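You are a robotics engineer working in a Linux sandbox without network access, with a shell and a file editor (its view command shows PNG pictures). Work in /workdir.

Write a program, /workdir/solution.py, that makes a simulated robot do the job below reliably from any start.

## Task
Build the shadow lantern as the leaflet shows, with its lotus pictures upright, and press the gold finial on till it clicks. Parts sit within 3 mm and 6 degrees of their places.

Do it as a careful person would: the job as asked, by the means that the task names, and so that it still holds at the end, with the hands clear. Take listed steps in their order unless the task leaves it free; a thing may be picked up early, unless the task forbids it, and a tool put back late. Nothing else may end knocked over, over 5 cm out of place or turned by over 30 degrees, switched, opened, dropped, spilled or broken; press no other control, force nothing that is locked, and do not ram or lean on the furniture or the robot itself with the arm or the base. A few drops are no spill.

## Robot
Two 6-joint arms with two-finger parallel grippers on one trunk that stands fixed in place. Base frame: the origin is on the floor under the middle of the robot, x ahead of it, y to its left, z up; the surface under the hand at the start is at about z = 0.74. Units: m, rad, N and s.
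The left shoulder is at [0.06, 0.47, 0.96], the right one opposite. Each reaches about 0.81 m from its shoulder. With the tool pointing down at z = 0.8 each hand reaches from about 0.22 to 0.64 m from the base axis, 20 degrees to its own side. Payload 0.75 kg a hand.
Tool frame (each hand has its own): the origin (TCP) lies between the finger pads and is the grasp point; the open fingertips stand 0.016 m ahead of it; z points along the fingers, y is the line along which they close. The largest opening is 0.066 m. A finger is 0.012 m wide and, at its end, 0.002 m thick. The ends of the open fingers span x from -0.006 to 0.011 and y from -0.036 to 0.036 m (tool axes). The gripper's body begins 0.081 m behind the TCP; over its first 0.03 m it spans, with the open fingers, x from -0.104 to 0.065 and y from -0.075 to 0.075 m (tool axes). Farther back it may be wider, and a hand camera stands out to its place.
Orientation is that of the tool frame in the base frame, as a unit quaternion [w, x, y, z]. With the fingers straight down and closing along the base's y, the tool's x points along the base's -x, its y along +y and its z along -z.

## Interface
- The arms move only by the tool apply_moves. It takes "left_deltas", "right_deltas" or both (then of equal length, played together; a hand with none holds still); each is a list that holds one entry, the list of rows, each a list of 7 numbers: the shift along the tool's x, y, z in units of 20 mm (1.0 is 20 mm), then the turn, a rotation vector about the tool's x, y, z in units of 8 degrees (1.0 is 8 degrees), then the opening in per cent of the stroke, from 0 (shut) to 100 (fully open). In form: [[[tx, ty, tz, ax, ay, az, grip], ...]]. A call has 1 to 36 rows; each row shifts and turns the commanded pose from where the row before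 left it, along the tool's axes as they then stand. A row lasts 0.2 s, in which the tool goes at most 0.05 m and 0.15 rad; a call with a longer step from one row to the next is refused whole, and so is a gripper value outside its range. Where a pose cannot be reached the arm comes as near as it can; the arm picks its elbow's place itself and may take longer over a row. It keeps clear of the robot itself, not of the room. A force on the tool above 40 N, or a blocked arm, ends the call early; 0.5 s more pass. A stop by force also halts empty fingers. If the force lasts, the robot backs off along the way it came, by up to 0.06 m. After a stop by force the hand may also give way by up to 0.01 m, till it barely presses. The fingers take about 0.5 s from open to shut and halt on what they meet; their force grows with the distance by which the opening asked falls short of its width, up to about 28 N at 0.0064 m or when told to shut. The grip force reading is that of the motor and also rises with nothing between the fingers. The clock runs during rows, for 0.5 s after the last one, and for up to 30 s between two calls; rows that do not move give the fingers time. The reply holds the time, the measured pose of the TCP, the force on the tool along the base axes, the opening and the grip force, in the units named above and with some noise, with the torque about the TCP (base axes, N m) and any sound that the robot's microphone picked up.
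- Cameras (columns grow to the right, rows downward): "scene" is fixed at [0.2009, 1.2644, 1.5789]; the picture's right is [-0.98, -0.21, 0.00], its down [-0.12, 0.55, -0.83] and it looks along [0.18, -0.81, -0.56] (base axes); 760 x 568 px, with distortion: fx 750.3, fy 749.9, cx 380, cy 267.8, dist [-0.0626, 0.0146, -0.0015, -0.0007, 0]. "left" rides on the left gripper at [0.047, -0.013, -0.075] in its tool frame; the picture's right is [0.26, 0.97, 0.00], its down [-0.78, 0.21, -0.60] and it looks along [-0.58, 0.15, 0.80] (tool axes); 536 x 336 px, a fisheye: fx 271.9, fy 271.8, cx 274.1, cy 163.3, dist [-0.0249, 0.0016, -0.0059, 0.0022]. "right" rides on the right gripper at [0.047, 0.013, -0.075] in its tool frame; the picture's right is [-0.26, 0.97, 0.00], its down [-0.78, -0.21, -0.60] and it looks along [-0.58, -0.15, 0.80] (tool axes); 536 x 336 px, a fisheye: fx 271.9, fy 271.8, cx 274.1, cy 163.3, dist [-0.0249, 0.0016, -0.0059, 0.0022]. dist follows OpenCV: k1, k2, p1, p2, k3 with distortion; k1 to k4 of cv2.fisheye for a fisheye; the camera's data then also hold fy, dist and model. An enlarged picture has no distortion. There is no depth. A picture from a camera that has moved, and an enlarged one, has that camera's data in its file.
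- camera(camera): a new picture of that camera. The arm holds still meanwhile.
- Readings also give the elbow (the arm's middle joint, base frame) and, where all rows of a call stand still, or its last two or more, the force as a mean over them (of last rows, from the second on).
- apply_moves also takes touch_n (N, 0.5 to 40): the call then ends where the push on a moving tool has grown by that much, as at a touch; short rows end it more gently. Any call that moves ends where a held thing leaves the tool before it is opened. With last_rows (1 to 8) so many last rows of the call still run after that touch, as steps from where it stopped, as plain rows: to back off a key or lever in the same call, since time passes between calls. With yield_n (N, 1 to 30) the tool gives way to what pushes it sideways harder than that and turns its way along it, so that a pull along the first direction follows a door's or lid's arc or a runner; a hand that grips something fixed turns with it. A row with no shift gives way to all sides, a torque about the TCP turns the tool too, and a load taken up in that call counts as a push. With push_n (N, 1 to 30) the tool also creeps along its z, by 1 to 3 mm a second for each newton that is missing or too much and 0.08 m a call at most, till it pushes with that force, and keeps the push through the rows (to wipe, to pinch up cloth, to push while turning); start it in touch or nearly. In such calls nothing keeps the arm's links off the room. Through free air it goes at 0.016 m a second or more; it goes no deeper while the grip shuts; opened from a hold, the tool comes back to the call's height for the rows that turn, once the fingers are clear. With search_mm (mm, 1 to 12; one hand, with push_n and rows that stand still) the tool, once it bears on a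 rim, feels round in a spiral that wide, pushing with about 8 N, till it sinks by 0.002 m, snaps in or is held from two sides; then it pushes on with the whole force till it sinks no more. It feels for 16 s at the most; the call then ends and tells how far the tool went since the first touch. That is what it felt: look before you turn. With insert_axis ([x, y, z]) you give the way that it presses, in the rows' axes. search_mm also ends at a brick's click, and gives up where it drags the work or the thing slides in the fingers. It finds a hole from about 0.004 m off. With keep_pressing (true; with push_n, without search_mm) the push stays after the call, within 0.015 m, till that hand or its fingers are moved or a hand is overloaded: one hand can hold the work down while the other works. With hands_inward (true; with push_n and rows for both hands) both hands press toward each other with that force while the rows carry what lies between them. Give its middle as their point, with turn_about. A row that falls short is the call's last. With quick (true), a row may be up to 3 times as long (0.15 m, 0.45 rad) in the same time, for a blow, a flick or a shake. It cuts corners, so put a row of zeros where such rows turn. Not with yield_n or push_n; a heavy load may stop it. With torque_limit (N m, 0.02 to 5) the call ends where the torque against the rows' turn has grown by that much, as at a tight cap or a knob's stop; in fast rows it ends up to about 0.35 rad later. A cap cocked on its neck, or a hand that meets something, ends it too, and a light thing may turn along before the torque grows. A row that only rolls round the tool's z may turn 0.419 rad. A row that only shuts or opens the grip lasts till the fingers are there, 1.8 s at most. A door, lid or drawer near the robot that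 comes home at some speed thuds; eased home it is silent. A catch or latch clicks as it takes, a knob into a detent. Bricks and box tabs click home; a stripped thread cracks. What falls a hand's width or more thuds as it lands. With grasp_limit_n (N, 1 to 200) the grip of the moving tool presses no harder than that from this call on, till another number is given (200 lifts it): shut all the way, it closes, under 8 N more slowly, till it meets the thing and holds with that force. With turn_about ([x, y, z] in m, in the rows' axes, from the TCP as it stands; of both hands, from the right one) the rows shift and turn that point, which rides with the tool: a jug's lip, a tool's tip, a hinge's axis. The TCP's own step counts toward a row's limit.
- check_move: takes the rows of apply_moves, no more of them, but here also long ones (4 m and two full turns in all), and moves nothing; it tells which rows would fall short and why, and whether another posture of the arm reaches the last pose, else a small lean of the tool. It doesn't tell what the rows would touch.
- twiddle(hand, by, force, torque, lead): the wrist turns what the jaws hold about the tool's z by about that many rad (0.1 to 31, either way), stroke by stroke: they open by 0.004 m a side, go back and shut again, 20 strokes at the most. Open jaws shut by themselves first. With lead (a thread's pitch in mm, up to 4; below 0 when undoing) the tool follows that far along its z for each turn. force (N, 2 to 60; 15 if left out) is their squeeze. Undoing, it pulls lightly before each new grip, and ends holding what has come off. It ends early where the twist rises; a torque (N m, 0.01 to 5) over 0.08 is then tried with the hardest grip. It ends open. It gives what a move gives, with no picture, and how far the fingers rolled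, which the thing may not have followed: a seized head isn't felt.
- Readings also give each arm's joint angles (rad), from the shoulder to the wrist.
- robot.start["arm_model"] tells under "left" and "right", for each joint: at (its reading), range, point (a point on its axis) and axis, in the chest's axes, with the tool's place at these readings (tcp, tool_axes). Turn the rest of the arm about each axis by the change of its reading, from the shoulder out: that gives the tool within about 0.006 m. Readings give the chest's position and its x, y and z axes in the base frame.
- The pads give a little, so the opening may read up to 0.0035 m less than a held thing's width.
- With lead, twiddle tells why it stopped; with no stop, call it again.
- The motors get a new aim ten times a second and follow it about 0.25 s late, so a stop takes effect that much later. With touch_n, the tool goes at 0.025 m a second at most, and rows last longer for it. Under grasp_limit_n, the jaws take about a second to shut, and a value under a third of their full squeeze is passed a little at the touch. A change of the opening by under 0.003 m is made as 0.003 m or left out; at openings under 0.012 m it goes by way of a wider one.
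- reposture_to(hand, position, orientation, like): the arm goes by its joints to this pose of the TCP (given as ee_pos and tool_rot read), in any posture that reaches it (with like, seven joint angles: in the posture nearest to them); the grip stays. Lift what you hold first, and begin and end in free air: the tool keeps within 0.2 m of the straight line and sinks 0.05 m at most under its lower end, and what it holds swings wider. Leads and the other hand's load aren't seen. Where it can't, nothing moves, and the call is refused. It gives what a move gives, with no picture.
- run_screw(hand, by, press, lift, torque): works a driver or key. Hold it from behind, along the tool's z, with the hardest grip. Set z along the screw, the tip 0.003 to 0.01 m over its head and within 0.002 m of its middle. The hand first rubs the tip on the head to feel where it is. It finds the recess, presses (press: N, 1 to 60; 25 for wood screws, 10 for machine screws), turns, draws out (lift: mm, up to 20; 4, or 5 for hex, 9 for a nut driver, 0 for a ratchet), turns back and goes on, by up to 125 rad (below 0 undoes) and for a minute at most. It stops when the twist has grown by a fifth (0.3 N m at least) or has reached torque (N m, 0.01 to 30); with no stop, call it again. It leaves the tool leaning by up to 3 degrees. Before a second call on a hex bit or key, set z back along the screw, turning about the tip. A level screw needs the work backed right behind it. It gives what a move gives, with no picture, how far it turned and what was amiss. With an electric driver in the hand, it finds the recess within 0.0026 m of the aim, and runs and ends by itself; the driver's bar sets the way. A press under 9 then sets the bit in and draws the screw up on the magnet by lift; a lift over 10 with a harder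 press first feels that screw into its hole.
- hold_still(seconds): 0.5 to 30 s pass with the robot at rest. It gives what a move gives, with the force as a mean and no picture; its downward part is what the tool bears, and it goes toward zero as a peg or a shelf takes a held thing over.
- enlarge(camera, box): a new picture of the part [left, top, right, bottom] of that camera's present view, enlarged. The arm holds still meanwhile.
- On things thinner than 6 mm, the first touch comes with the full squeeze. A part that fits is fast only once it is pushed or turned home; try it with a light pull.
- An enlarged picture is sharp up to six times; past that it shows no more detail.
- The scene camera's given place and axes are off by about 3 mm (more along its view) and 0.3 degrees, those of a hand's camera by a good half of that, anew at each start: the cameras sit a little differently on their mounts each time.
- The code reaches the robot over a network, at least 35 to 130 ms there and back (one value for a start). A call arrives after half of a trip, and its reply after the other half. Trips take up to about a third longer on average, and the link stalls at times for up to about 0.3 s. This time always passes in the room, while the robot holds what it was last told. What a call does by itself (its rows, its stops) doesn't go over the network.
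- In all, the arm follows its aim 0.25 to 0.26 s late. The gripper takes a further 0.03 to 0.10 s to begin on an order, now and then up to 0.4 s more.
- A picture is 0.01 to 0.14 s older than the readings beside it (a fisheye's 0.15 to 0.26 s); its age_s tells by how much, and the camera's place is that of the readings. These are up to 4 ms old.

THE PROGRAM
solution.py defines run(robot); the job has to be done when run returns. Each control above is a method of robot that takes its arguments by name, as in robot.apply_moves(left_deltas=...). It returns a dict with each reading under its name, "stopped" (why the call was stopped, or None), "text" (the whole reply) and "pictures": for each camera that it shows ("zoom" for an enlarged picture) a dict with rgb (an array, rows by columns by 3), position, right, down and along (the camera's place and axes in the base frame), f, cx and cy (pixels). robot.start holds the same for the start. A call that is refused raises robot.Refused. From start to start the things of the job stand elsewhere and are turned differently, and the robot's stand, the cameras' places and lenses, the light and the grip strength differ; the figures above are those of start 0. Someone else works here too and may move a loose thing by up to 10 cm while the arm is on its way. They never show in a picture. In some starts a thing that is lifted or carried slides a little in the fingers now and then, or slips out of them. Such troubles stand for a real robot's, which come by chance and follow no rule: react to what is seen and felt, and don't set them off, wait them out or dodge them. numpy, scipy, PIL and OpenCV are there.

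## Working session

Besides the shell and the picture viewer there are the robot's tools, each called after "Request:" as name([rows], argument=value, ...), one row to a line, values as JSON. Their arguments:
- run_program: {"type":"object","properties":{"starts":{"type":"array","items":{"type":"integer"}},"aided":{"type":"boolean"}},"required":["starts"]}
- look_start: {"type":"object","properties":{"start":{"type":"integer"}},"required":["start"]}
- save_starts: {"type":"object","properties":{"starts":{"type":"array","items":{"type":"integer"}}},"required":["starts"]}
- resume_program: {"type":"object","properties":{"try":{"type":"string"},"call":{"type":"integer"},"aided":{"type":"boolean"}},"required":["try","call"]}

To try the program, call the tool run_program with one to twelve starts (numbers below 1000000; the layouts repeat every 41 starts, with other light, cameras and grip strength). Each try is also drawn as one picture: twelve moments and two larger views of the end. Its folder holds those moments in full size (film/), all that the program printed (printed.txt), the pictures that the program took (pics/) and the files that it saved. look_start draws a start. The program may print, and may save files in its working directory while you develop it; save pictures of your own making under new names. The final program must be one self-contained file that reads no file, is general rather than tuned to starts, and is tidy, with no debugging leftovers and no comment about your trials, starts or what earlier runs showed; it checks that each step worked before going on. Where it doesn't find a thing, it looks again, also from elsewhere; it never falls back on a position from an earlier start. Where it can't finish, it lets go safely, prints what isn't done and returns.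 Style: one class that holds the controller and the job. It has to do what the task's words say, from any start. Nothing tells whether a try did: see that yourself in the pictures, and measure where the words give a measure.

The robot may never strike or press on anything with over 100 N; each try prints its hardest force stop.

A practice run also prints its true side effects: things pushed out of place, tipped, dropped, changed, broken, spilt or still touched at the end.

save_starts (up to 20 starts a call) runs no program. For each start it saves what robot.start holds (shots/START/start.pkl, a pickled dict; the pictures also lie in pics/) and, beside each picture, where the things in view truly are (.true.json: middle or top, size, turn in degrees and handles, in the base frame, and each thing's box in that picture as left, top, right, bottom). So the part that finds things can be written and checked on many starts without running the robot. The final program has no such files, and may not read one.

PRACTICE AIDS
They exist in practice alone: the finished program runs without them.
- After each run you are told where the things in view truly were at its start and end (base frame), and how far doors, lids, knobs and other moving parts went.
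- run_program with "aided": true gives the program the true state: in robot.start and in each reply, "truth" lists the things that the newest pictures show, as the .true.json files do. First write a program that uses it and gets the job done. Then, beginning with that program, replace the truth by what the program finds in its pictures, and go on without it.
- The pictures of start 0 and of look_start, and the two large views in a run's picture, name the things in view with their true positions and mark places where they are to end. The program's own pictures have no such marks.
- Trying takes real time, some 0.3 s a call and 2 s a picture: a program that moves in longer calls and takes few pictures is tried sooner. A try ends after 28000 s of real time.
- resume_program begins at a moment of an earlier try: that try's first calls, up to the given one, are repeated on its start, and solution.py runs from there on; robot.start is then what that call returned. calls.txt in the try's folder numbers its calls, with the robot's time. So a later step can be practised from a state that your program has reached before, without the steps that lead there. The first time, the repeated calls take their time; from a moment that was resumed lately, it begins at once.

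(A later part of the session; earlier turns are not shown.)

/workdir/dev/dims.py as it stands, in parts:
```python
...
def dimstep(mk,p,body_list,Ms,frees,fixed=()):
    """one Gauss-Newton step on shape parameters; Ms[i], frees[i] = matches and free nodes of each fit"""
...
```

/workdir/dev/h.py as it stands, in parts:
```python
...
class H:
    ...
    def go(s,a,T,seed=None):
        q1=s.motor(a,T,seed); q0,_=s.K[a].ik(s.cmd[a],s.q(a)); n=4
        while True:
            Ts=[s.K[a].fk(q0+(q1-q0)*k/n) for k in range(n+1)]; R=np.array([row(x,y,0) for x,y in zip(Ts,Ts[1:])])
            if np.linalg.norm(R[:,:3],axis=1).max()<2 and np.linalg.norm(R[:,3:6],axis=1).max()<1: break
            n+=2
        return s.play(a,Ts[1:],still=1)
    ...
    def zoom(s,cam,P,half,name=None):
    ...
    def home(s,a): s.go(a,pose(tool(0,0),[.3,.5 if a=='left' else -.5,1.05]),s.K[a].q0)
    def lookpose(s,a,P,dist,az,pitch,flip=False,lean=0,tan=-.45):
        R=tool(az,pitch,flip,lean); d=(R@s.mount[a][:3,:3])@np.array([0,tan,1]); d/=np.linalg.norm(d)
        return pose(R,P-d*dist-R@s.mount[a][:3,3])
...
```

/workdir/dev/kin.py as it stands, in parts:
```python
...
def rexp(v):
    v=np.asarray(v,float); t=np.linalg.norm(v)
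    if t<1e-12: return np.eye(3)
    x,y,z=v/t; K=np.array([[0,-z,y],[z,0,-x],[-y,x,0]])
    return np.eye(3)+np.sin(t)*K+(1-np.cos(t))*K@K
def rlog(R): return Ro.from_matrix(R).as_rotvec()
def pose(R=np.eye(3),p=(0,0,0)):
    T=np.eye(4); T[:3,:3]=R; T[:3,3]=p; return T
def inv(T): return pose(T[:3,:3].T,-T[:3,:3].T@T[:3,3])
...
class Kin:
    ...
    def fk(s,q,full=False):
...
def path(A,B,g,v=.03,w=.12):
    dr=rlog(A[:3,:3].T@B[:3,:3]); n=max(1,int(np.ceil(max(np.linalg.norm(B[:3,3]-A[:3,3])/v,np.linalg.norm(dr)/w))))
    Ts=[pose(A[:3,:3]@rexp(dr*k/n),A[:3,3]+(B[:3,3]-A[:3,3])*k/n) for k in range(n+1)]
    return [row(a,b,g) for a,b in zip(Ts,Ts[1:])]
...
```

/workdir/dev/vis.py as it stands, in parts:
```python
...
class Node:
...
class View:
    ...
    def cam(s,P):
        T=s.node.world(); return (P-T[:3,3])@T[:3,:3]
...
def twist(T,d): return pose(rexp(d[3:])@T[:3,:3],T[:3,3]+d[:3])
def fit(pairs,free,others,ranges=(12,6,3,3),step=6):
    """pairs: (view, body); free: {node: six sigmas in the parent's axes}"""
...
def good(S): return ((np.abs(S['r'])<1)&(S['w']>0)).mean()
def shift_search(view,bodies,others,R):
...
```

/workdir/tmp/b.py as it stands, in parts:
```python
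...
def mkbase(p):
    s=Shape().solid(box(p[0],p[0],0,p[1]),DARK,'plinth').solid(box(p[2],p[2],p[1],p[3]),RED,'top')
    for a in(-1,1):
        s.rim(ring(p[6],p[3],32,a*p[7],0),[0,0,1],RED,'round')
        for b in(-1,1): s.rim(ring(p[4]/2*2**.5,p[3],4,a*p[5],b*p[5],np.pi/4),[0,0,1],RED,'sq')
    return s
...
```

View /workdir/tmp/m.png

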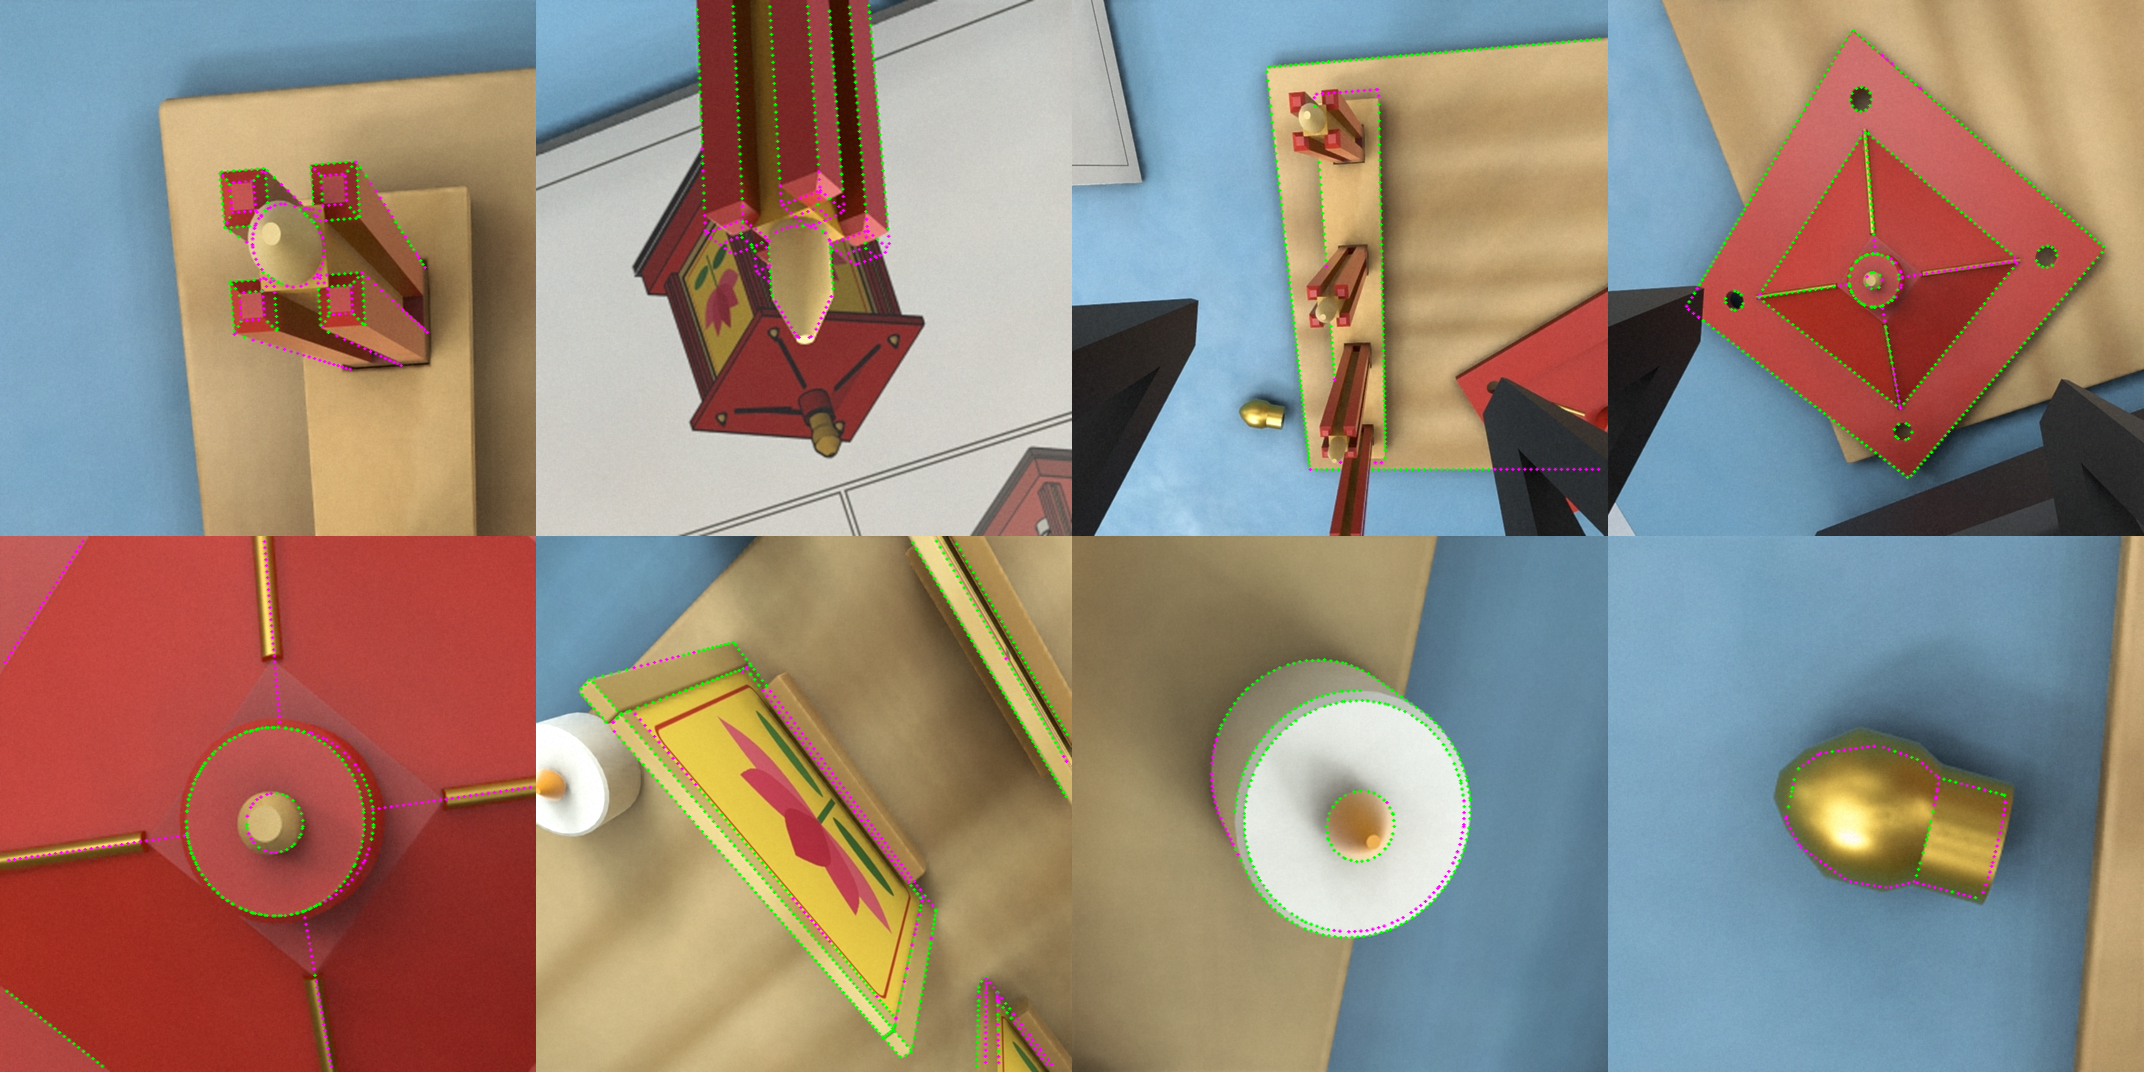

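```bash
cd /workdir
cat > solution.py <<'E'
import sys; sys.path.insert(0,'/workdir/dev')
from h import *
def run(robot):
    s=H(robot); B=s.base.T[:3,3]+[0,0,.03]; rng=np.random.default_rng(0); D=[]
    for a in s.sides: s.home(a)
    for a,sg in(('left',1),('right',-1)):
        k=0
        while k<20:
            T=s.lookpose(a,B,rng.uniform(.2,.4),-sg*rng.uniform(-.5,1.8),rng.uniform(-.35,1.2),k>=14,rng.uniform(-.4,.4),rng.uniform(-.8,-.4))
            q1,e=s.K[a].ik(T,s.K[a].q0); lim=s.K[a].lim
            if e>1e-5 or T[2,3]<.95 or T[0,3]>B[0] or T[0,3]<.22 or np.any(q1<lim[:,0]+.1) or np.any(q1>lim[:,1]-.1) or q1[4]<.3 or abs(q1[3])>1.3 or q1[2]<.5: continue
            s.go(a,T,q1); k+=1; z=s.zoom(a,B,.15); cam=Node(z['T']); v=View(z,cam)
            sh,sc=shift_search(v,[s.base],[s.base],64); cam.T=cam.T@pose(rexp(np.array([sh[1],-sh[0],0])/v.f*.75))
            M,C=fit([(v,s.base)],{cam:[.01]*3+[.05]*3},[s.base],(20,12,6,3,3))
            D.append((a,z['q'],s.K[a].ik(s.cmd[a],z['q'])[0],cam.T,C,good(M[0][2]),z))
        s.home(a)
    pickle.dump((s.K,s.m0,s.base.T,D),open('cal.pkl','wb'))
E
```

```text
(no output)
```

Request:
run_program(starts=[25,4,17], aided=true)

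```text
start 25: the program ran to its end; ended at 164 s after 87 calls; force stops 0; side effects: none; picture: runs/012_start25/film.png
truly, at the start (base frame, m): lantern base middle [0.372, 0.121, 0.799], turned -99.0 degrees; lantern post middle [0.452, 0.519, 0.827], turned -94.0 degrees; lantern post middle [0.447, 0.459, 0.827], turned -94.0 degrees; lantern post middle [0.443, 0.399, 0.827], turned -94.0 degrees; lantern post middle [0.439, 0.339, 0.827], turned -94.0 degrees; lantern roof middle [0.282, 0.516, 0.776], turned 28.0 degrees; lotus panel middle [0.385, -0.082, 0.809], turned -97.0 degrees; lotus panel middle [0.369, -0.213, 0.809], turned -97.0 degrees; lotus panel middle [0.454, -0.09, 0.809], turned -97.0 degrees; lotus panel middle [0.439, -0.221, 0.809], turned -97.0 degrees; battery tea light middle [0.43, -0.007, 0.764], turned -176.0 degrees; battery tea light middle [0.333, -0.023, 0.773], turned -130.0 degrees; shadow drum middle [0.642, -0.177, 0.768], turned 35.0 degrees; lantern finial middle [0.528, 0.503, 0.751], turned 74.0 degrees; lantern panel board middle [0.334, -0.143, 0.753], turned -97.0 degrees; shadow lantern leaflet middle [0.648, 0.123, 0.873], turned -95.0 degrees
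truly, at the end (base frame, m): lantern base middle [0.372, 0.121, 0.799], turned -99.0 degrees; lantern post middle [0.452, 0.519, 0.827], turned -94.0 degrees; lantern post middle [0.447, 0.459, 0.827], turned -94.0 degrees; lantern post middle [0.443, 0.399, 0.827], turned -94.0 degrees; lantern post middle [0.439, 0.339, 0.827], turned -94.0 degrees; lantern roof middle [0.282, 0.516, 0.776], turned 28.0 degrees; lotus panel middle [0.385, -0.082, 0.809], turned -97.0 degrees; lotus panel middle [0.369, -0.213, 0.809], turned -97.0 degrees; lotus panel middle [0.454, -0.09, 0.809], turned -97.0 degrees; lotus panel middle [0.439, -0.221, 0.809], turned -97.0 degrees; battery tea light middle [0.43, -0.007, 0.764], turned -176.0 degrees; battery tea light middle [0.333, -0.023, 0.773], turned -130.0 degrees; shadow drum middle [0.642, -0.177, 0.768], turned 35.0 degrees; lantern finial middle [0.528, 0.503, 0.751], turned 74.0 degrees; lantern post board middle [0.34, 0.437, 0.753], turned -94.0 degrees; cake box leaflet middle [0.28, -0.701, 0.873], turned 0.0 degrees

start 4: the program ran to its end; ended at 134 s after 85 calls; force stops 0; side effects: none; picture: runs/012_start4/film.png
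truly, at the start (base frame, m): lantern base middle [0.465, 0.015, 0.799], turned -97.0 degrees; lantern post middle [0.491, 0.364, 0.827], turned -92.0 degrees; lantern post middle [0.49, 0.304, 0.827], turned -92.0 degrees; lantern post middle [0.488, 0.244, 0.827], turned -92.0 degrees; lantern post middle [0.486, 0.184, 0.827], turned -92.0 degrees; lantern roof middle [0.321, 0.276, 0.776], turned -109.0 degrees; lotus panel middle [0.43, -0.245, 0.809], turned -85.0 degrees; lotus panel middle [0.442, -0.377, 0.809], turned -85.0 degrees; lotus panel middle [0.5, -0.239, 0.809], turned -85.0 degrees; lotus panel middle [0.512, -0.371, 0.809], turned -85.0 degrees; battery tea light middle [0.283, -0.476, 0.764], turned 34.0 degrees; battery tea light middle [0.353, -0.334, 0.773], turned -31.0 degrees; shadow drum middle [0.281, -0.052, 0.768], turned -177.0 degrees; lantern finial middle [0.444, 0.216, 0.761], turned -126.0 degrees; lantern panel board middle [0.393, -0.315, 0.753], turned -85.0 degrees; lantern post board middle [0.384, 0.277, 0.753], turned -92.0 degrees
truly, at the end (base frame, m): lantern base middle [0.465, 0.015, 0.799], turned -97.0 degrees; lantern post middle [0.491, 0.364, 0.827], turned -92.0 degrees; lantern post middle [0.49, 0.304, 0.827], turned -92.0 degrees; lantern post middle [0.488, 0.244, 0.827], turned -92.0 degrees; lantern post middle [0.486, 0.184, 0.827], turned -92.0 degrees; lantern roof middle [0.321, 0.276, 0.776], turned -109.0 degrees; lotus panel middle [0.43, -0.245, 0.809], turned -85.0 degrees; lotus panel middle [0.442, -0.377, 0.809], turned -85.0 degrees; lotus panel middle [0.5, -0.239, 0.809], turned -85.0 degrees; lotus panel middle [0.512, -0.371, 0.809], turned -85.0 degrees; battery tea light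 middle [0.283, -0.476, 0.764], turned 34.0 degrees; battery tea light middle [0.353, -0.334, 0.773], turned -31.0 degrees; shadow drum middle [0.281, -0.052, 0.768], turned -177.0 degrees; lantern finial middle [0.444, 0.216, 0.761], turned -126.0 degrees; lantern panel board middle [0.393, -0.315, 0.753], turned -85.0 degrees; lantern post board middle [0.384, 0.277, 0.753], turned -92.0 degrees

start 17: the program ran to its end; ended at 150 s after 86 calls; force stops 0; side effects: none; picture: runs/012_start17/film.png
truly, at the start (base frame, m): lantern base middle [0.447, -0.043, 0.799], turned -67.0 degrees; lantern post middle [0.494, 0.316, 0.827], turned -87.0 degrees; lantern post middle [0.497, 0.256, 0.827], turned -87.0 degrees; lantern post middle [0.501, 0.196, 0.827], turned -87.0 degrees; lantern post middle [0.504, 0.136, 0.827], turned -87.0 degrees; lantern roof middle [0.333, 0.369, 0.775], turned 68.0 degrees; lotus panel middle [0.449, -0.258, 0.809], turned -93.0 degrees; lotus panel middle [0.443, -0.389, 0.809], turned -93.0 degrees; lotus panel middle [0.519, -0.261, 0.809], turned -93.0 degrees; lotus panel middle [0.513, -0.393, 0.809], turned -93.0 degrees; battery tea light middle [0.414, -0.388, 0.773], turned -6.0 degrees; battery tea light middle [0.592, -0.41, 0.755], turned -91.0 degrees; shadow drum middle [0.281, -0.177, 0.775], turned -72.0 degrees; lantern finial middle [0.243, -0.016, 0.751], turned 152.0 degrees; lantern panel board middle [0.403, -0.322, 0.753], turned -93.0 degrees; lantern post board middle [0.394, 0.22, 0.753], turned -87.0 degrees
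truly, at the end (base frame, m): lantern base middle [0.447, -0.043, 0.799], turned -67.0 degrees; lantern post middle [0.494, 0.316, 0.827], turned -87.0 degrees; lantern post middle [0.497, 0.256, 0.827], turned -87.0 degrees; lantern post middle [0.501, 0.196, 0.827], turned -87.0 degrees; lantern post middle [0.504, 0.136, 0.827], turned -87.0 degrees; lantern roof middle [0.333, 0.369, 0.775], turned 68.0 degrees; lotus panel middle [0.449, -0.258, 0.809], turned -93.0 degrees; lotus panel middle [0.443, -0.389, 0.809], turned -93.0 degrees; lotus panel middle [0.519, -0.261, 0.809], turned -93.0 degrees; lotus panel middle [0.513, -0.393, 0.809], turned -93.0 degrees; battery tea light middle [0.414, -0.388, 0.773], turned -6.0 degrees; battery tea light middle [0.592, -0.41, 0.755], turned -91.0 degrees; shadow drum middle [0.281, -0.177, 0.775], turned -72.0 degrees; lantern finial middle [0.243, -0.016, 0.751], turned 152.0 degrees; lantern panel board middle [0.403, -0.322, 0.753], turned -93.0 degrees; lantern post board middle [0.394, 0.22, 0.753], turned -87.0 degrees
```

```bash
cd /workdir; cat > tmp/d.py <<'E'
import sys,glob; sys.path.insert(0,'dev')
from vis import *
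import pickle
from scipy.optimize import least_squares
np.set_printoptions(precision=1,suppress=True,linewidth=250)
err=lambda A,B: np.r_[A[:3,3]-B[:3,3],rlog(A[:3,:3]@B[:3,:3].T)]
def grav(K,q):
    T,J,P,A=K.fk(q,True)
    pts=[(1,(P[1]+P[2])/2,.8),(2,(P[2]+P[4])/2,.8),(4,(P[4]+P[5])/2,.4),(5,P[5]*.6+T[:3,3]*.4,.6)]
    return np.array([sum(np.cross(c-P[j],[0,0,-9.8*m])@A[j] for k,c,m in pts if k>=j) for j in range(6)])
for f in sorted(glob.glob('runs/*/cal.pkl')):
  Ks,m0,B0,D=pickle.load(open(f,'rb')); print(f,np.array([d[5] for d in D])*10)
  for side in('left','right'):
    K=Ks[side]; R=[d for d in D if d[0]==side and d[5]>.7]; G=[grav(K,d[1]) for d in R]
    Wh=[np.linalg.cholesky(np.linalg.inv(d[4]*2+np.diag([.00015]*3+[.0004]*3)**2)).T for d in R]
    for name in('off','off+grav','off+grav+dir','off+grav+sign','off+grav+gain'):
        def res(x,raw=False):
            out=[]
            for d,g,W in zip(R,G,Wh):
                q,qc=d[1:3]; dq=x[:6].copy()
                if 'grav' in name: dq+=x[18:24]*g
                if 'sign' in name: dq+=x[24:30]*np.tanh(g/.05)
                if 'gain' in name: dq+=x[24:30]*(q-K.q0)
                if 'dir' in name: dq+=x[24:30]*np.tanh((qc-q+[0,.008,0,0,0,0])/.003)
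                e=err(K.fk(q+dq)@twist(m0[side],x[6:12]),twist(B0,x[12:18])@inv(B0)@d[3]); out.append(e if raw else W@e)
            if raw: return np.array(out)
            return np.r_[np.ravel(out),x[:6]/.05,x[6:9]/.002,x[9:12]/.003,x[12:14]/.0005,x[14]/.0002,x[15:17]/.0002,x[17]/.005,x[18:]/.02]
        o=least_squares(res,np.zeros(30),loss='soft_l1'); x=o.x; e=res(x,True)
        print(side[0],'%-14s'%name,'%4.0f'%o.cost,e.std(0)*1e3,'off',x[:6]*1e3,'m',x[6:9]*1e3,'g',x[19:23]*1e3,'s',x[24:]*1e3 if name.count('+')>1 else '')
E
python3 tmp/d.py
```

```text
runs/012_start17/cal.pkl [ 8.5  9.7  9.7  3.9  9.6  9.8  4.5  4.3  9.9  8.4  8.9  5.8  9.   9.4  5.2  9.8  9.1  9.8  8.9  9.6  5.1  9.8 10.   9.4  9.   3.6  8.2  3.5  4.7  9.6  9.6  9.   8.9  1.5  8.7  9.1  9.   9.5  9.9  9. ]
l off              38 [0.7 0.6 0.8 2.3 1.8 1. ] off [-21.7  -5.    6.5  62.8  -1.5   2.6] m [ 2.5  0.5 -2.1] g [0. 0. 0. 0.] s 
l off+grav         30 [0.7 0.6 0.6 2.4 2.  1. ] off [-22.3  -5.2   4.8  63.6  -1.4   3.4] m [ 2.3  0.3 -3.4] g [ 0.3  0.2 -3.7 -2.1] s 
l off+grav+dir     27 [0.7 0.6 0.6 2.4 2.1 0.9] off [-22.3  -5.1   4.7  63.8  -1.4   3.3] m [ 2.3  0.3 -3.3] g [ 0.3  0.2 -2.5 -2.3] s [ 0.   0.2 -0.2 -0.7 -0.2 -0.6]
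l off+grav+sign    30 [0.7 0.6 0.5 2.3 1.9 1. ] off [-22.2  -4.8   5.9  63.5  -1.5   3.3] m [ 2.3  0.4 -3.2] g [ 0.4 -0.3 -3.8 -0.4] s [-0.  -0.8  0.9  0.1 -0.4 -0. ]
l off+grav+gain    28 [0.7 0.6 0.5 2.3 1.9 1. ] off [-21.8  -0.6  -2.1  63.2  -0.7   3.4] m [ 2.3  0.3 -2.9] g [-0.1  1.5 -4.8 -2.5] s [ 1.1  4.9  1.6 -1.  -0.2 -0.2]
r off              83 [0.7 0.9 0.8 3.1 2.9 1.3] off [ 26.1   9.4  -7.5 -67.  -49.8  -9.8] m [-0.6 -0.7 -1.7] g [0. 0. 0. 0.] s 
r off+grav         73 [0.8 0.8 0.9 2.5 3.4 1.1] off [ 32.5  -5.2 -17.1 -67.1 -50.2  -8. ] m [-0.5 -0.7 -2. ] g [ 0.8  5.   5.4 -6.1] s 
r off+grav+dir     68 [0.8 0.8 0.8 2.5 3.4 1.1] off [ 32.7  -5.8 -20.5 -66.3 -50.4  -8.7] m [-0.4 -0.8 -2.2] g [ 1.   5.8  5.5 -6.2] s [-0.   0.4  0.5 -1.7  0.  -1.1]
r off+grav+sign    65 [0.7 0.8 0.8 2.  3.  1.1] off [ 34.1  -7.9  -6.8 -68.4 -49.7  -5. ] m [-0.5 -1.  -2.1] g [1.3 3.2 3.9 0.2] s [-0.  -1.3 -1.1  0.9 -2.6 -2.1]
r off+grav+gain    66 [0.9 0.8 1.1 2.6 4.  0.7] off [ 32.8 -39.1   3.5 -65.7 -47.   -9. ] m [-0.1 -0.6 -0.8] g [ 5.5  1.1  3.6 -3.6] s [  4.  -21.6   3.8  -4.1   2.2  -0.7]
runs/012_start25/cal.pkl [ 9.   7.9  9.8  8.6 10.   8.6  7.9  8.6  9.   9.9  9.6  8.3  9.5  8.7  8.9  8.   9.9  8.8  9.2  8.3  9.3  8.   9.1  9.8  7.4  9.   8.7  8.6  6.1  9.2  8.7  9.2  8.8  9.6  8.5  9.8  8.8  8.8  8.7  8.1]
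l off              41 [0.5 0.6 0.5 2.  1.4 1.1] off [-1.3  3.5 -2.2  2.2  1.5 44.1] m [ 1.5  0.6 -4. ] g [0. 0. 0. 0.] s 
l off+grav         40 [0.5 0.6 0.5 1.9 1.5 1.1] off [-1.2  2.  -2.1  2.   1.5 44.1] m [ 1.4  0.6 -3.9] g [ 0.1  0.2  1.4 -0.2] s 
l off+grav+dir     38 [0.5 0.6 0.4 1.9 1.5 1. ] off [-1.1  2.9 -2.9  2.7  1.5 43.9] m [ 1.5  0.6 -4. ] g [ 0.   0.3  1.6 -0.4] s [ 0.1 -0.3 -0.1 -1.   0.2 -0.3]
l off+grav+sign    40 [0.5 0.5 0.5 1.9 1.4 1.1] off [-1.1  2.6 -3.6  1.9  1.8 44.2] m [ 1.5  0.6 -3.9] g [ 0.   0.5  1.2 -1.5] s [-0.   0.4 -0.6 -0.   0.3  0.3]
l off+grav+gain    38 [0.5 0.6 0.5 2.2 1.5 1.1] off [-1.1 -5.9  2.7  1.9  0.7 44.5] m [ 1.5  0.4 -4.1] g [ 1.2 -0.6  9.5  1.3] s [-0.2 -6.   0.9  7.8  1.9 -0.3]
r off              57 [0.7 0.4 0.5 2.3 2.4 0.7] off [-24.9   1.8   1.3  50.5  24.3  15.2] m [ 1.1  0.9 -1.4] g [0. 0. 0. 0.] s 
r off+grav         55 [0.7 0.4 0.5 2.2 2.3 0.8] off [-25.1   1.5   4.5  50.7  24.   14.7] m [ 1.1  0.9 -1.9] g [ 0.2 -0.9 -1.5  1.4] s 
r off+grav+dir     54 [0.7 0.4 0.5 2.2 2.3 0.8] off [-25.1   1.4   4.8  55.5  24.   14.8] m [ 1.1  0.9 -1.8] g [ 0.1 -0.9 -1.4  1.3] s [ 0.1 -0.  -0.  -4.9 -0.1 -0.1]
r off+grav+sign    55 [0.7 0.4 0.5 2.2 2.3 0.8] off [-25.1   1.3   3.7  50.8  23.9  14.6] m [ 1.1  0.9 -1.9] g [ 0.1 -0.8 -1.7  1.2] s [ 0.   0.2  0.6  0.1  0.2 -0.7]
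r off+grav+gain    53 [0.6 0.4 0.5 2.1 2.3 0.7] off [-25.6  -0.3  -5.3  50.6  27.5  14.5] m [ 1.2  0.8 -1.1] g [ 0.1  1.5 -4.  -0.3] s [ 2.8  4.   3.  -2.3  2.6 -0.3]
runs/012_start4/cal.pkl [9.9 9.1 8.5 9.1 9.8 8.4 9.7 9.  8.  7.4 9.1 9.8 9.5 8.5 8.5 8.5 8.7 9.1 9.8 8.7 5.6 7.9 8.6 9.7 8.6 9.3 8.7 9.1 9.6 8.  7.3 9.6 8.8 6.3 9.9 9.3 8.9 9.7 9.7 9.9]
l off             130 [0.5 0.7 0.5 2.5 2.3 1.8] off [-16.7  -1.5   3.8  49.4 -15.2  26.8] m [-0.2  0.2 -1.8] g [0. 0. 0. 0.] s 
l off+grav        125 [0.5 0.7 0.5 2.4 2.5 1.8] off [-16.6  -7.6  10.7  47.3 -15.2  28.1] m [-0.2  0.2 -1.6] g [ 0.4 -0.6  3.9 -0.7] s 
l off+grav+dir    115 [0.5 0.7 0.5 2.4 2.4 1.9] off [-16.3  -5.3  -0.1  47.7 -15.6  28.2] m [-0.2  0.2 -2.1] g [ 0.2  1.9  2.8 -2.4] s [ 1.  -0.2  0.8 -0.5  0.2  0.2]
l off+grav+sign   125 [0.5 0.7 0.5 2.4 2.4 1.8] off [-16.4  -6.4   9.3  47.5 -15.2  28.3] m [-0.2  0.2 -1.6] g [ 0.4 -0.6  4.4  0.4] s [ 0.  -1.   1.5 -0.6 -0.4 -0.1]
l off+grav+gain   120 [0.5 0.7 0.6 2.6 2.5 1.6] off [-16.1 -19.4  25.3  46.9 -14.5  28.3] m [-0.2  0.2 -0.5] g [ 1.2 -2.9  2.3 -0.1] s [ 4.5 -3.8 -0.6 -2.4 -0.7 -0.5]
r off              72 [0.5 0.5 0.4 2.1 1.8 1.6] off [ 10.5  -2.2  10.2 -38.5  -8.3  -0.2] m [-1.3 -1.   1.9] g [0. 0. 0. 0.] s 
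r off+grav         69 [0.5 0.5 0.4 2.1 1.9 1.6] off [  9.7  -3.9   7.9 -38.1  -8.5  -0.1] m [-1.2 -1.   1.1] g [ 0.3  0.7 -1.6 -1.3] s 
r off+grav+dir     58 [0.4 0.5 0.5 2.  1.8 1.3] off [  9.8  -8.5   5.5 -33.4  -8.3  -0.2] m [-1.1 -0.9  1.5] g [ 0.7  1.3 -1.2 -1.1] s [ 0.7 -0.7 -0.4 -4.8 -0.6 -0.8]
r off+grav+sign    68 [0.5 0.5 0.4 2.  1.9 1.5] off [  9.8  -3.1  10.1 -37.8  -8.6  -0.2] m [-1.2 -1.   1.2] g [ 0.2 -0.2 -3.7 -0.1] s [-0.  -0.5  1.6  0.8 -0.2  0.1]
r off+grav+gain    61 [0.5 0.5 0.5 2.  1.8 1.4] off [  9.3  -0.8  24.7 -38.3  -8.7   1.7] m [-1.3 -1.   1.8] g [-0.2 -3.3 12.1 -3.4] s [ 2.2 -0.8 -2.7 12.2 -6.4 -0.4]
```

```bash
cd /workdir; cat > tmp/f.py <<'E'
import sys,glob; sys.path.insert(0,'dev'); sys.path.insert(0,'tmp')
from dims import *
from b import mkbase
import pickle
from scipy.optimize import least_squares
np.set_printoptions(precision=2,suppress=True,linewidth=250)
err=lambda A,B: np.r_[A[:3,3]-B[:3,3],rlog(A[:3,:3]@B[:3,:3].T)]
for f in sorted(glob.glob('runs/012*/cal.pkl')):
  Ks,m0,B0,D=pickle.load(open(f,'rb')); p=np.array([.156,.007,.148,.027,.0168,.055,.01575,.027]); base=Node(B0,None,mkbase(p))
  V=[View(d[6],Node(d[3].copy())) for d in D if d[5]>.7]
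  for it in range(5):
    Ms=[];F=[]
    for v in V:
        fr={v.node:[.01]*3+[.05]*3}; M,C=fit([(v,base)],fr,[base],(4,)); Ms.append(M);F.append(fr)
    p,sd=dimstep(mkbase,p,[base],Ms,F,[5]); base.shape=mkbase(p)
  print(f,p*1e3,np.mean([good(M[0][2]) for M in Ms]),np.mean([np.median(np.abs(M[0][2]['r'])) for M in Ms]))
  R=[d for d in D if d[5]>.7]
  print('moved',np.array([err(v.node.T,d[3]) for v,d in zip(V,R)]).std(0)*1e3)
  for side in('left','right'):
    K=Ks[side]; I=[i for i,d in enumerate(R) if d[0]==side]
    def res(x,raw=False):
        e=np.array([err(K.fk(R[i][1]+x[:6])@twist(m0[side],x[6:12]),twist(B0,x[12:18])@inv(B0)@V[i].node.T) for i in I])
        if raw: return e
        return np.r_[np.ravel(e/np.repeat([.0003,.001],3)),x[:6]/.05,x[6:9]/.002,x[9:12]/.003,x[12:14]/.0005,x[14]/.0002,x[15:17]/.0002,x[17]/.005]
    o=least_squares(res,np.zeros(18),loss='soft_l1'); e=res(o.x,True); print(side,e.std(0)*1e3,o.x[6:9]*1e3)
    if 'start4' in f and side=='left':
        for i,ee in zip(I,e):
            T=V[i].node.T; d=B0[:3,3]+[0,0,.027]-T[:3,3]
            print(ee*1e3,'at base',(ee[:3]+np.cross(ee[3:],d))*1e3,np.degrees(R[i][1]).round(),R[i][6]['age_s'])
E
python3 tmp/f.py
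```

```text
runs/012_start17/cal.pkl [155.44   7.55 147.78  27.29  16.75  55.    15.74  27.  ] 0.9328635438966313 0.1193991435272068
moved [0.32 0.34 0.28 1.3  0.9  0.32]
left [0.41 0.37 0.53 1.67 1.63 0.72] [ 1.97  0.23 -1.63]
right [0.39 0.67 0.82 2.69 2.28 1.48] [-0.22 -1.08 -2.7 ]
runs/012_start25/cal.pkl [155.34   7.57 147.74  27.42  16.89  55.    15.82  27.  ] 0.9013797505054081 0.10577187931693856
moved [0.4  0.38 0.28 1.38 1.35 0.28]
left [0.41 0.45 0.43 1.58 1.63 1.1 ] [ 1.9   0.5  -3.35]
right [0.42 0.27 0.56 2.07 2.09 0.59] [ 0.88  0.5  -1.97]
runs/012_start4/cal.pkl [155.26   7.61 147.72  27.34  16.95  55.    15.85  27.  ] 0.9249189788720975 0.11478605913319229
moved [0.47 0.5  0.51 1.85 1.53 0.44]
left [0.34 0.38 0.51 1.73 2.17 1.86] [-0.1   0.25 -1.07]
[ 0.18 -0.34  0.17  1.59  0.05 -0.12] at base [0.16 0.04 0.03] [ 58.  11.  98. -23.  45.  55.] 0.224
[-0.56  0.29 -0.77  0.21 -1.58 -0.33] at base [-0.2   0.25 -0.37] [ 68.  -3. 118. -38.  38.  86.] 0.228
[ 0.56  0.32 -0.46  2.74 -3.09 -0.69] at base [ 1.32  0.99 -0.47] [ 51.  12.  92.  -4.  49. -36.] 0.245
[ 0.33 -0.07  0.57  0.55  1.45  0.59] at base [-0.08  0.21  0.27] [ 65.  21.  74. -26.  69.  37.] 0.228
[ 0.53 -0.11  0.43  0.52  2.67  0.21] at base [-0.29  0.09 -0.  ] [ 63.  32.  54. -24.  81.  35.] 0.229
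[-0.31  0.51 -1.18 -0.86 -1.24 -2.2 ] at base [-0.37 -0.24 -0.73] [ 70.  -4. 131. -75.  32. 110.] 0.212
[-0.3   0.05  0.05  0.34  1.25  0.24] at base [-0.63  0.2  -0.25] [ 59.  -2. 104. -16.  54. -14.] 0.216
[ 0.15 -0.32 -0.5  -0.61 -0.8   0.23] at base [ 0.35 -0.4  -0.27] [ 77.  16.  96. -53.  62.  92.] 0.213
[ 0.11 -1.1  -0.36 -0.66  3.18  0.16] at base [-0.7  -1.25 -0.76] [ 60.  40.  50. -21.  83.  79.] 0.233
[-0.21 -0.2   0.06 -1.6  -1.   -2.33] at base [-0.2  -1.21  0.49] [ 86.  13. 113. -68.  58.  97.] 0.217
[-0.26 -0.18  0.55 -1.9   3.07  1.22] at base [-1.07 -0.59  0.31] [ 48.  -1. 101.  -5.  48.  48.] 0.224
[ 0.72  0.02  1.06 -0.47  1.21  0.15] at base [ 0.34 -0.09  0.79] [ 69.  41.  38. -25.  96.  45.] 0.214
[-0.34  0.24 -0.01 -3.24  1.28 -1.8 ] at base [-1.01 -0.96  0.34] [39. 20. 70. 11. 69. -0.] 0.228
[ 0.19  0.1   0.05  2.45 -1.96  0.51] at base [0.84 0.93 0.15] [54. 31. 54. -8. 82. 10.] 0.241
[ 0.02  0.27 -0.07 -0.51  0.43 -2.29] at base [-0.18  0.11 -0.05] [  54.   39.   52.  -11.   78. -124.] 0.242
[ 0.17  0.45  0.12 -2.09 -4.06  5.89] at base [1.69 0.67 0.8 ] [ 71.  25.  72. -32.  74. -80.] 0.232
[ 0.11 -0.46 -0.23 -0.71  2.18 -0.38] at base [-0.53 -0.7  -0.39] [ 62.  29.  67. -18.  71. -98.] 0.216
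[ 0.02 -0.17  0.56 -0.34 -0.49 -0.21] at base [ 0.16 -0.32  0.66] [ 80.  31.  71. -41.  78. -80.] 0.239
[-0.44 -0.46 -0.26 -4.1   4.72 -3.68] at base [-2.37 -2.22 -0.36] [  59.   18.   73.  -10.   72. -103.] 0.229
[-0.22  0.29 -0.41  2.22 -0.38 -0.14] at base [-0.13  0.96 -0.73] [ 29.  25.  74.  27.  74. 141.] 0.217
right [0.37 0.45 0.62 1.94 2.14 1.68] [-1.34 -1.1   2.  ]
```

```bash
cd /workdir; ls -la . dev tmp runs
```

```text
.:
total 40
drwxr-xr-x  8 agent agent 4096 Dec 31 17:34 .
drwxr-xr-x 22 root  root  4096 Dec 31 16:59 ..
drwxr-xr-x  3 agent agent 4096 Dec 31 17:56 dev
drwxr-xr-x  2 agent agent 4096 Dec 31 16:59 pics
drwxr-xr-x 14 agent agent 4096 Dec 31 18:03 runs
drwxr-xr-x 31 agent agent 4096 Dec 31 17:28 shots
-rw-r--r--  1 agent agent 1073 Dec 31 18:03 solution.py
drwxr-xr-x  3 agent agent 4096 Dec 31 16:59 start0
drwxr-xr-x  2 agent agent 4096 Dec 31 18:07 tmp

dev:
total 36
drwxr-xr-x 3 agent agent 4096 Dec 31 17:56 .
drwxr-xr-x 8 agent agent 4096 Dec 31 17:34 ..
drwxr-xr-x 2 agent agent 4096 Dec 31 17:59 __pycache__
-rw-r--r-- 1 agent agent 1976 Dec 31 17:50 dims.py
-rw-r--r-- 1 agent agent 7576 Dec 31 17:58 h.py
-rw-r--r-- 1 agent agent 2898 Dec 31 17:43 kin.py
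-rw-r--r-- 1 agent agent 7908 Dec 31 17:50 vis.py

runs:
total 56
drwxr-xr-x 14 agent agent 4096 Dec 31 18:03 .
drwxr-xr-x  8 agent agent 4096 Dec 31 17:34 ..
drwxr-xr-x  4 agent agent 4096 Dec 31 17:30 003_start1
drwxr-xr-x  4 agent agent 4096 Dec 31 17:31 004_start1
drwxr-xr-x  4 agent agent 4096 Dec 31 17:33 005_start0
drwxr-xr-x  4 agent agent 4096 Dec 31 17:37 006_start0
drwxr-xr-x  4 agent agent 4096 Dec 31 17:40 007_start0
drwxr-xr-x  4 agent agent 4096 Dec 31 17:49 008_start13
drwxr-xr-x  4 agent agent 4096 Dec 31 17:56 009_start0
drwxr-xr-x  4 agent agent 4096 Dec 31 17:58 010_start25
drwxr-xr-x  4 agent agent 4096 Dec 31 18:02 011_start25
drwxr-xr-x  4 agent agent 4096 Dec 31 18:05 012_start17
drwxr-xr-x  4 agent agent 4096 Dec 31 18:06 012_start25
drwxr-xr-x  4 agent agent 4096 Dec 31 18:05 012_start4

tmp:
total 5192
drwxr-xr-x 2 agent agent    4096 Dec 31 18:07 .
drwxr-xr-x 8 agent agent    4096 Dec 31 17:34 ..
-rw-r--r-- 1 agent agent     861 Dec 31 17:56 a.py
-rw-r--r-- 1 agent agent    1231 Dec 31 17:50 b.py
-rw-r--r-- 1 agent agent    1060 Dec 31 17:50 c.py
-rw-r--r-- 1 agent agent  120626 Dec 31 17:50 cal13.pkl
-rw-r--r-- 1 agent agent    1833 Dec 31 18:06 d.py
-rw-r--r-- 1 agent agent    3794 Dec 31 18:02 e.py
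-rw-r--r-- 1 agent agent    1716 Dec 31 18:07 f.py
-rw-r--r-- 1 agent agent 3211778 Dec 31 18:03 m.png
-rw-r--r-- 1 agent agent 1937630 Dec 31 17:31 m2.png
-rw-r--r-- 1 agent agent     596 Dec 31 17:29 mont.py
```

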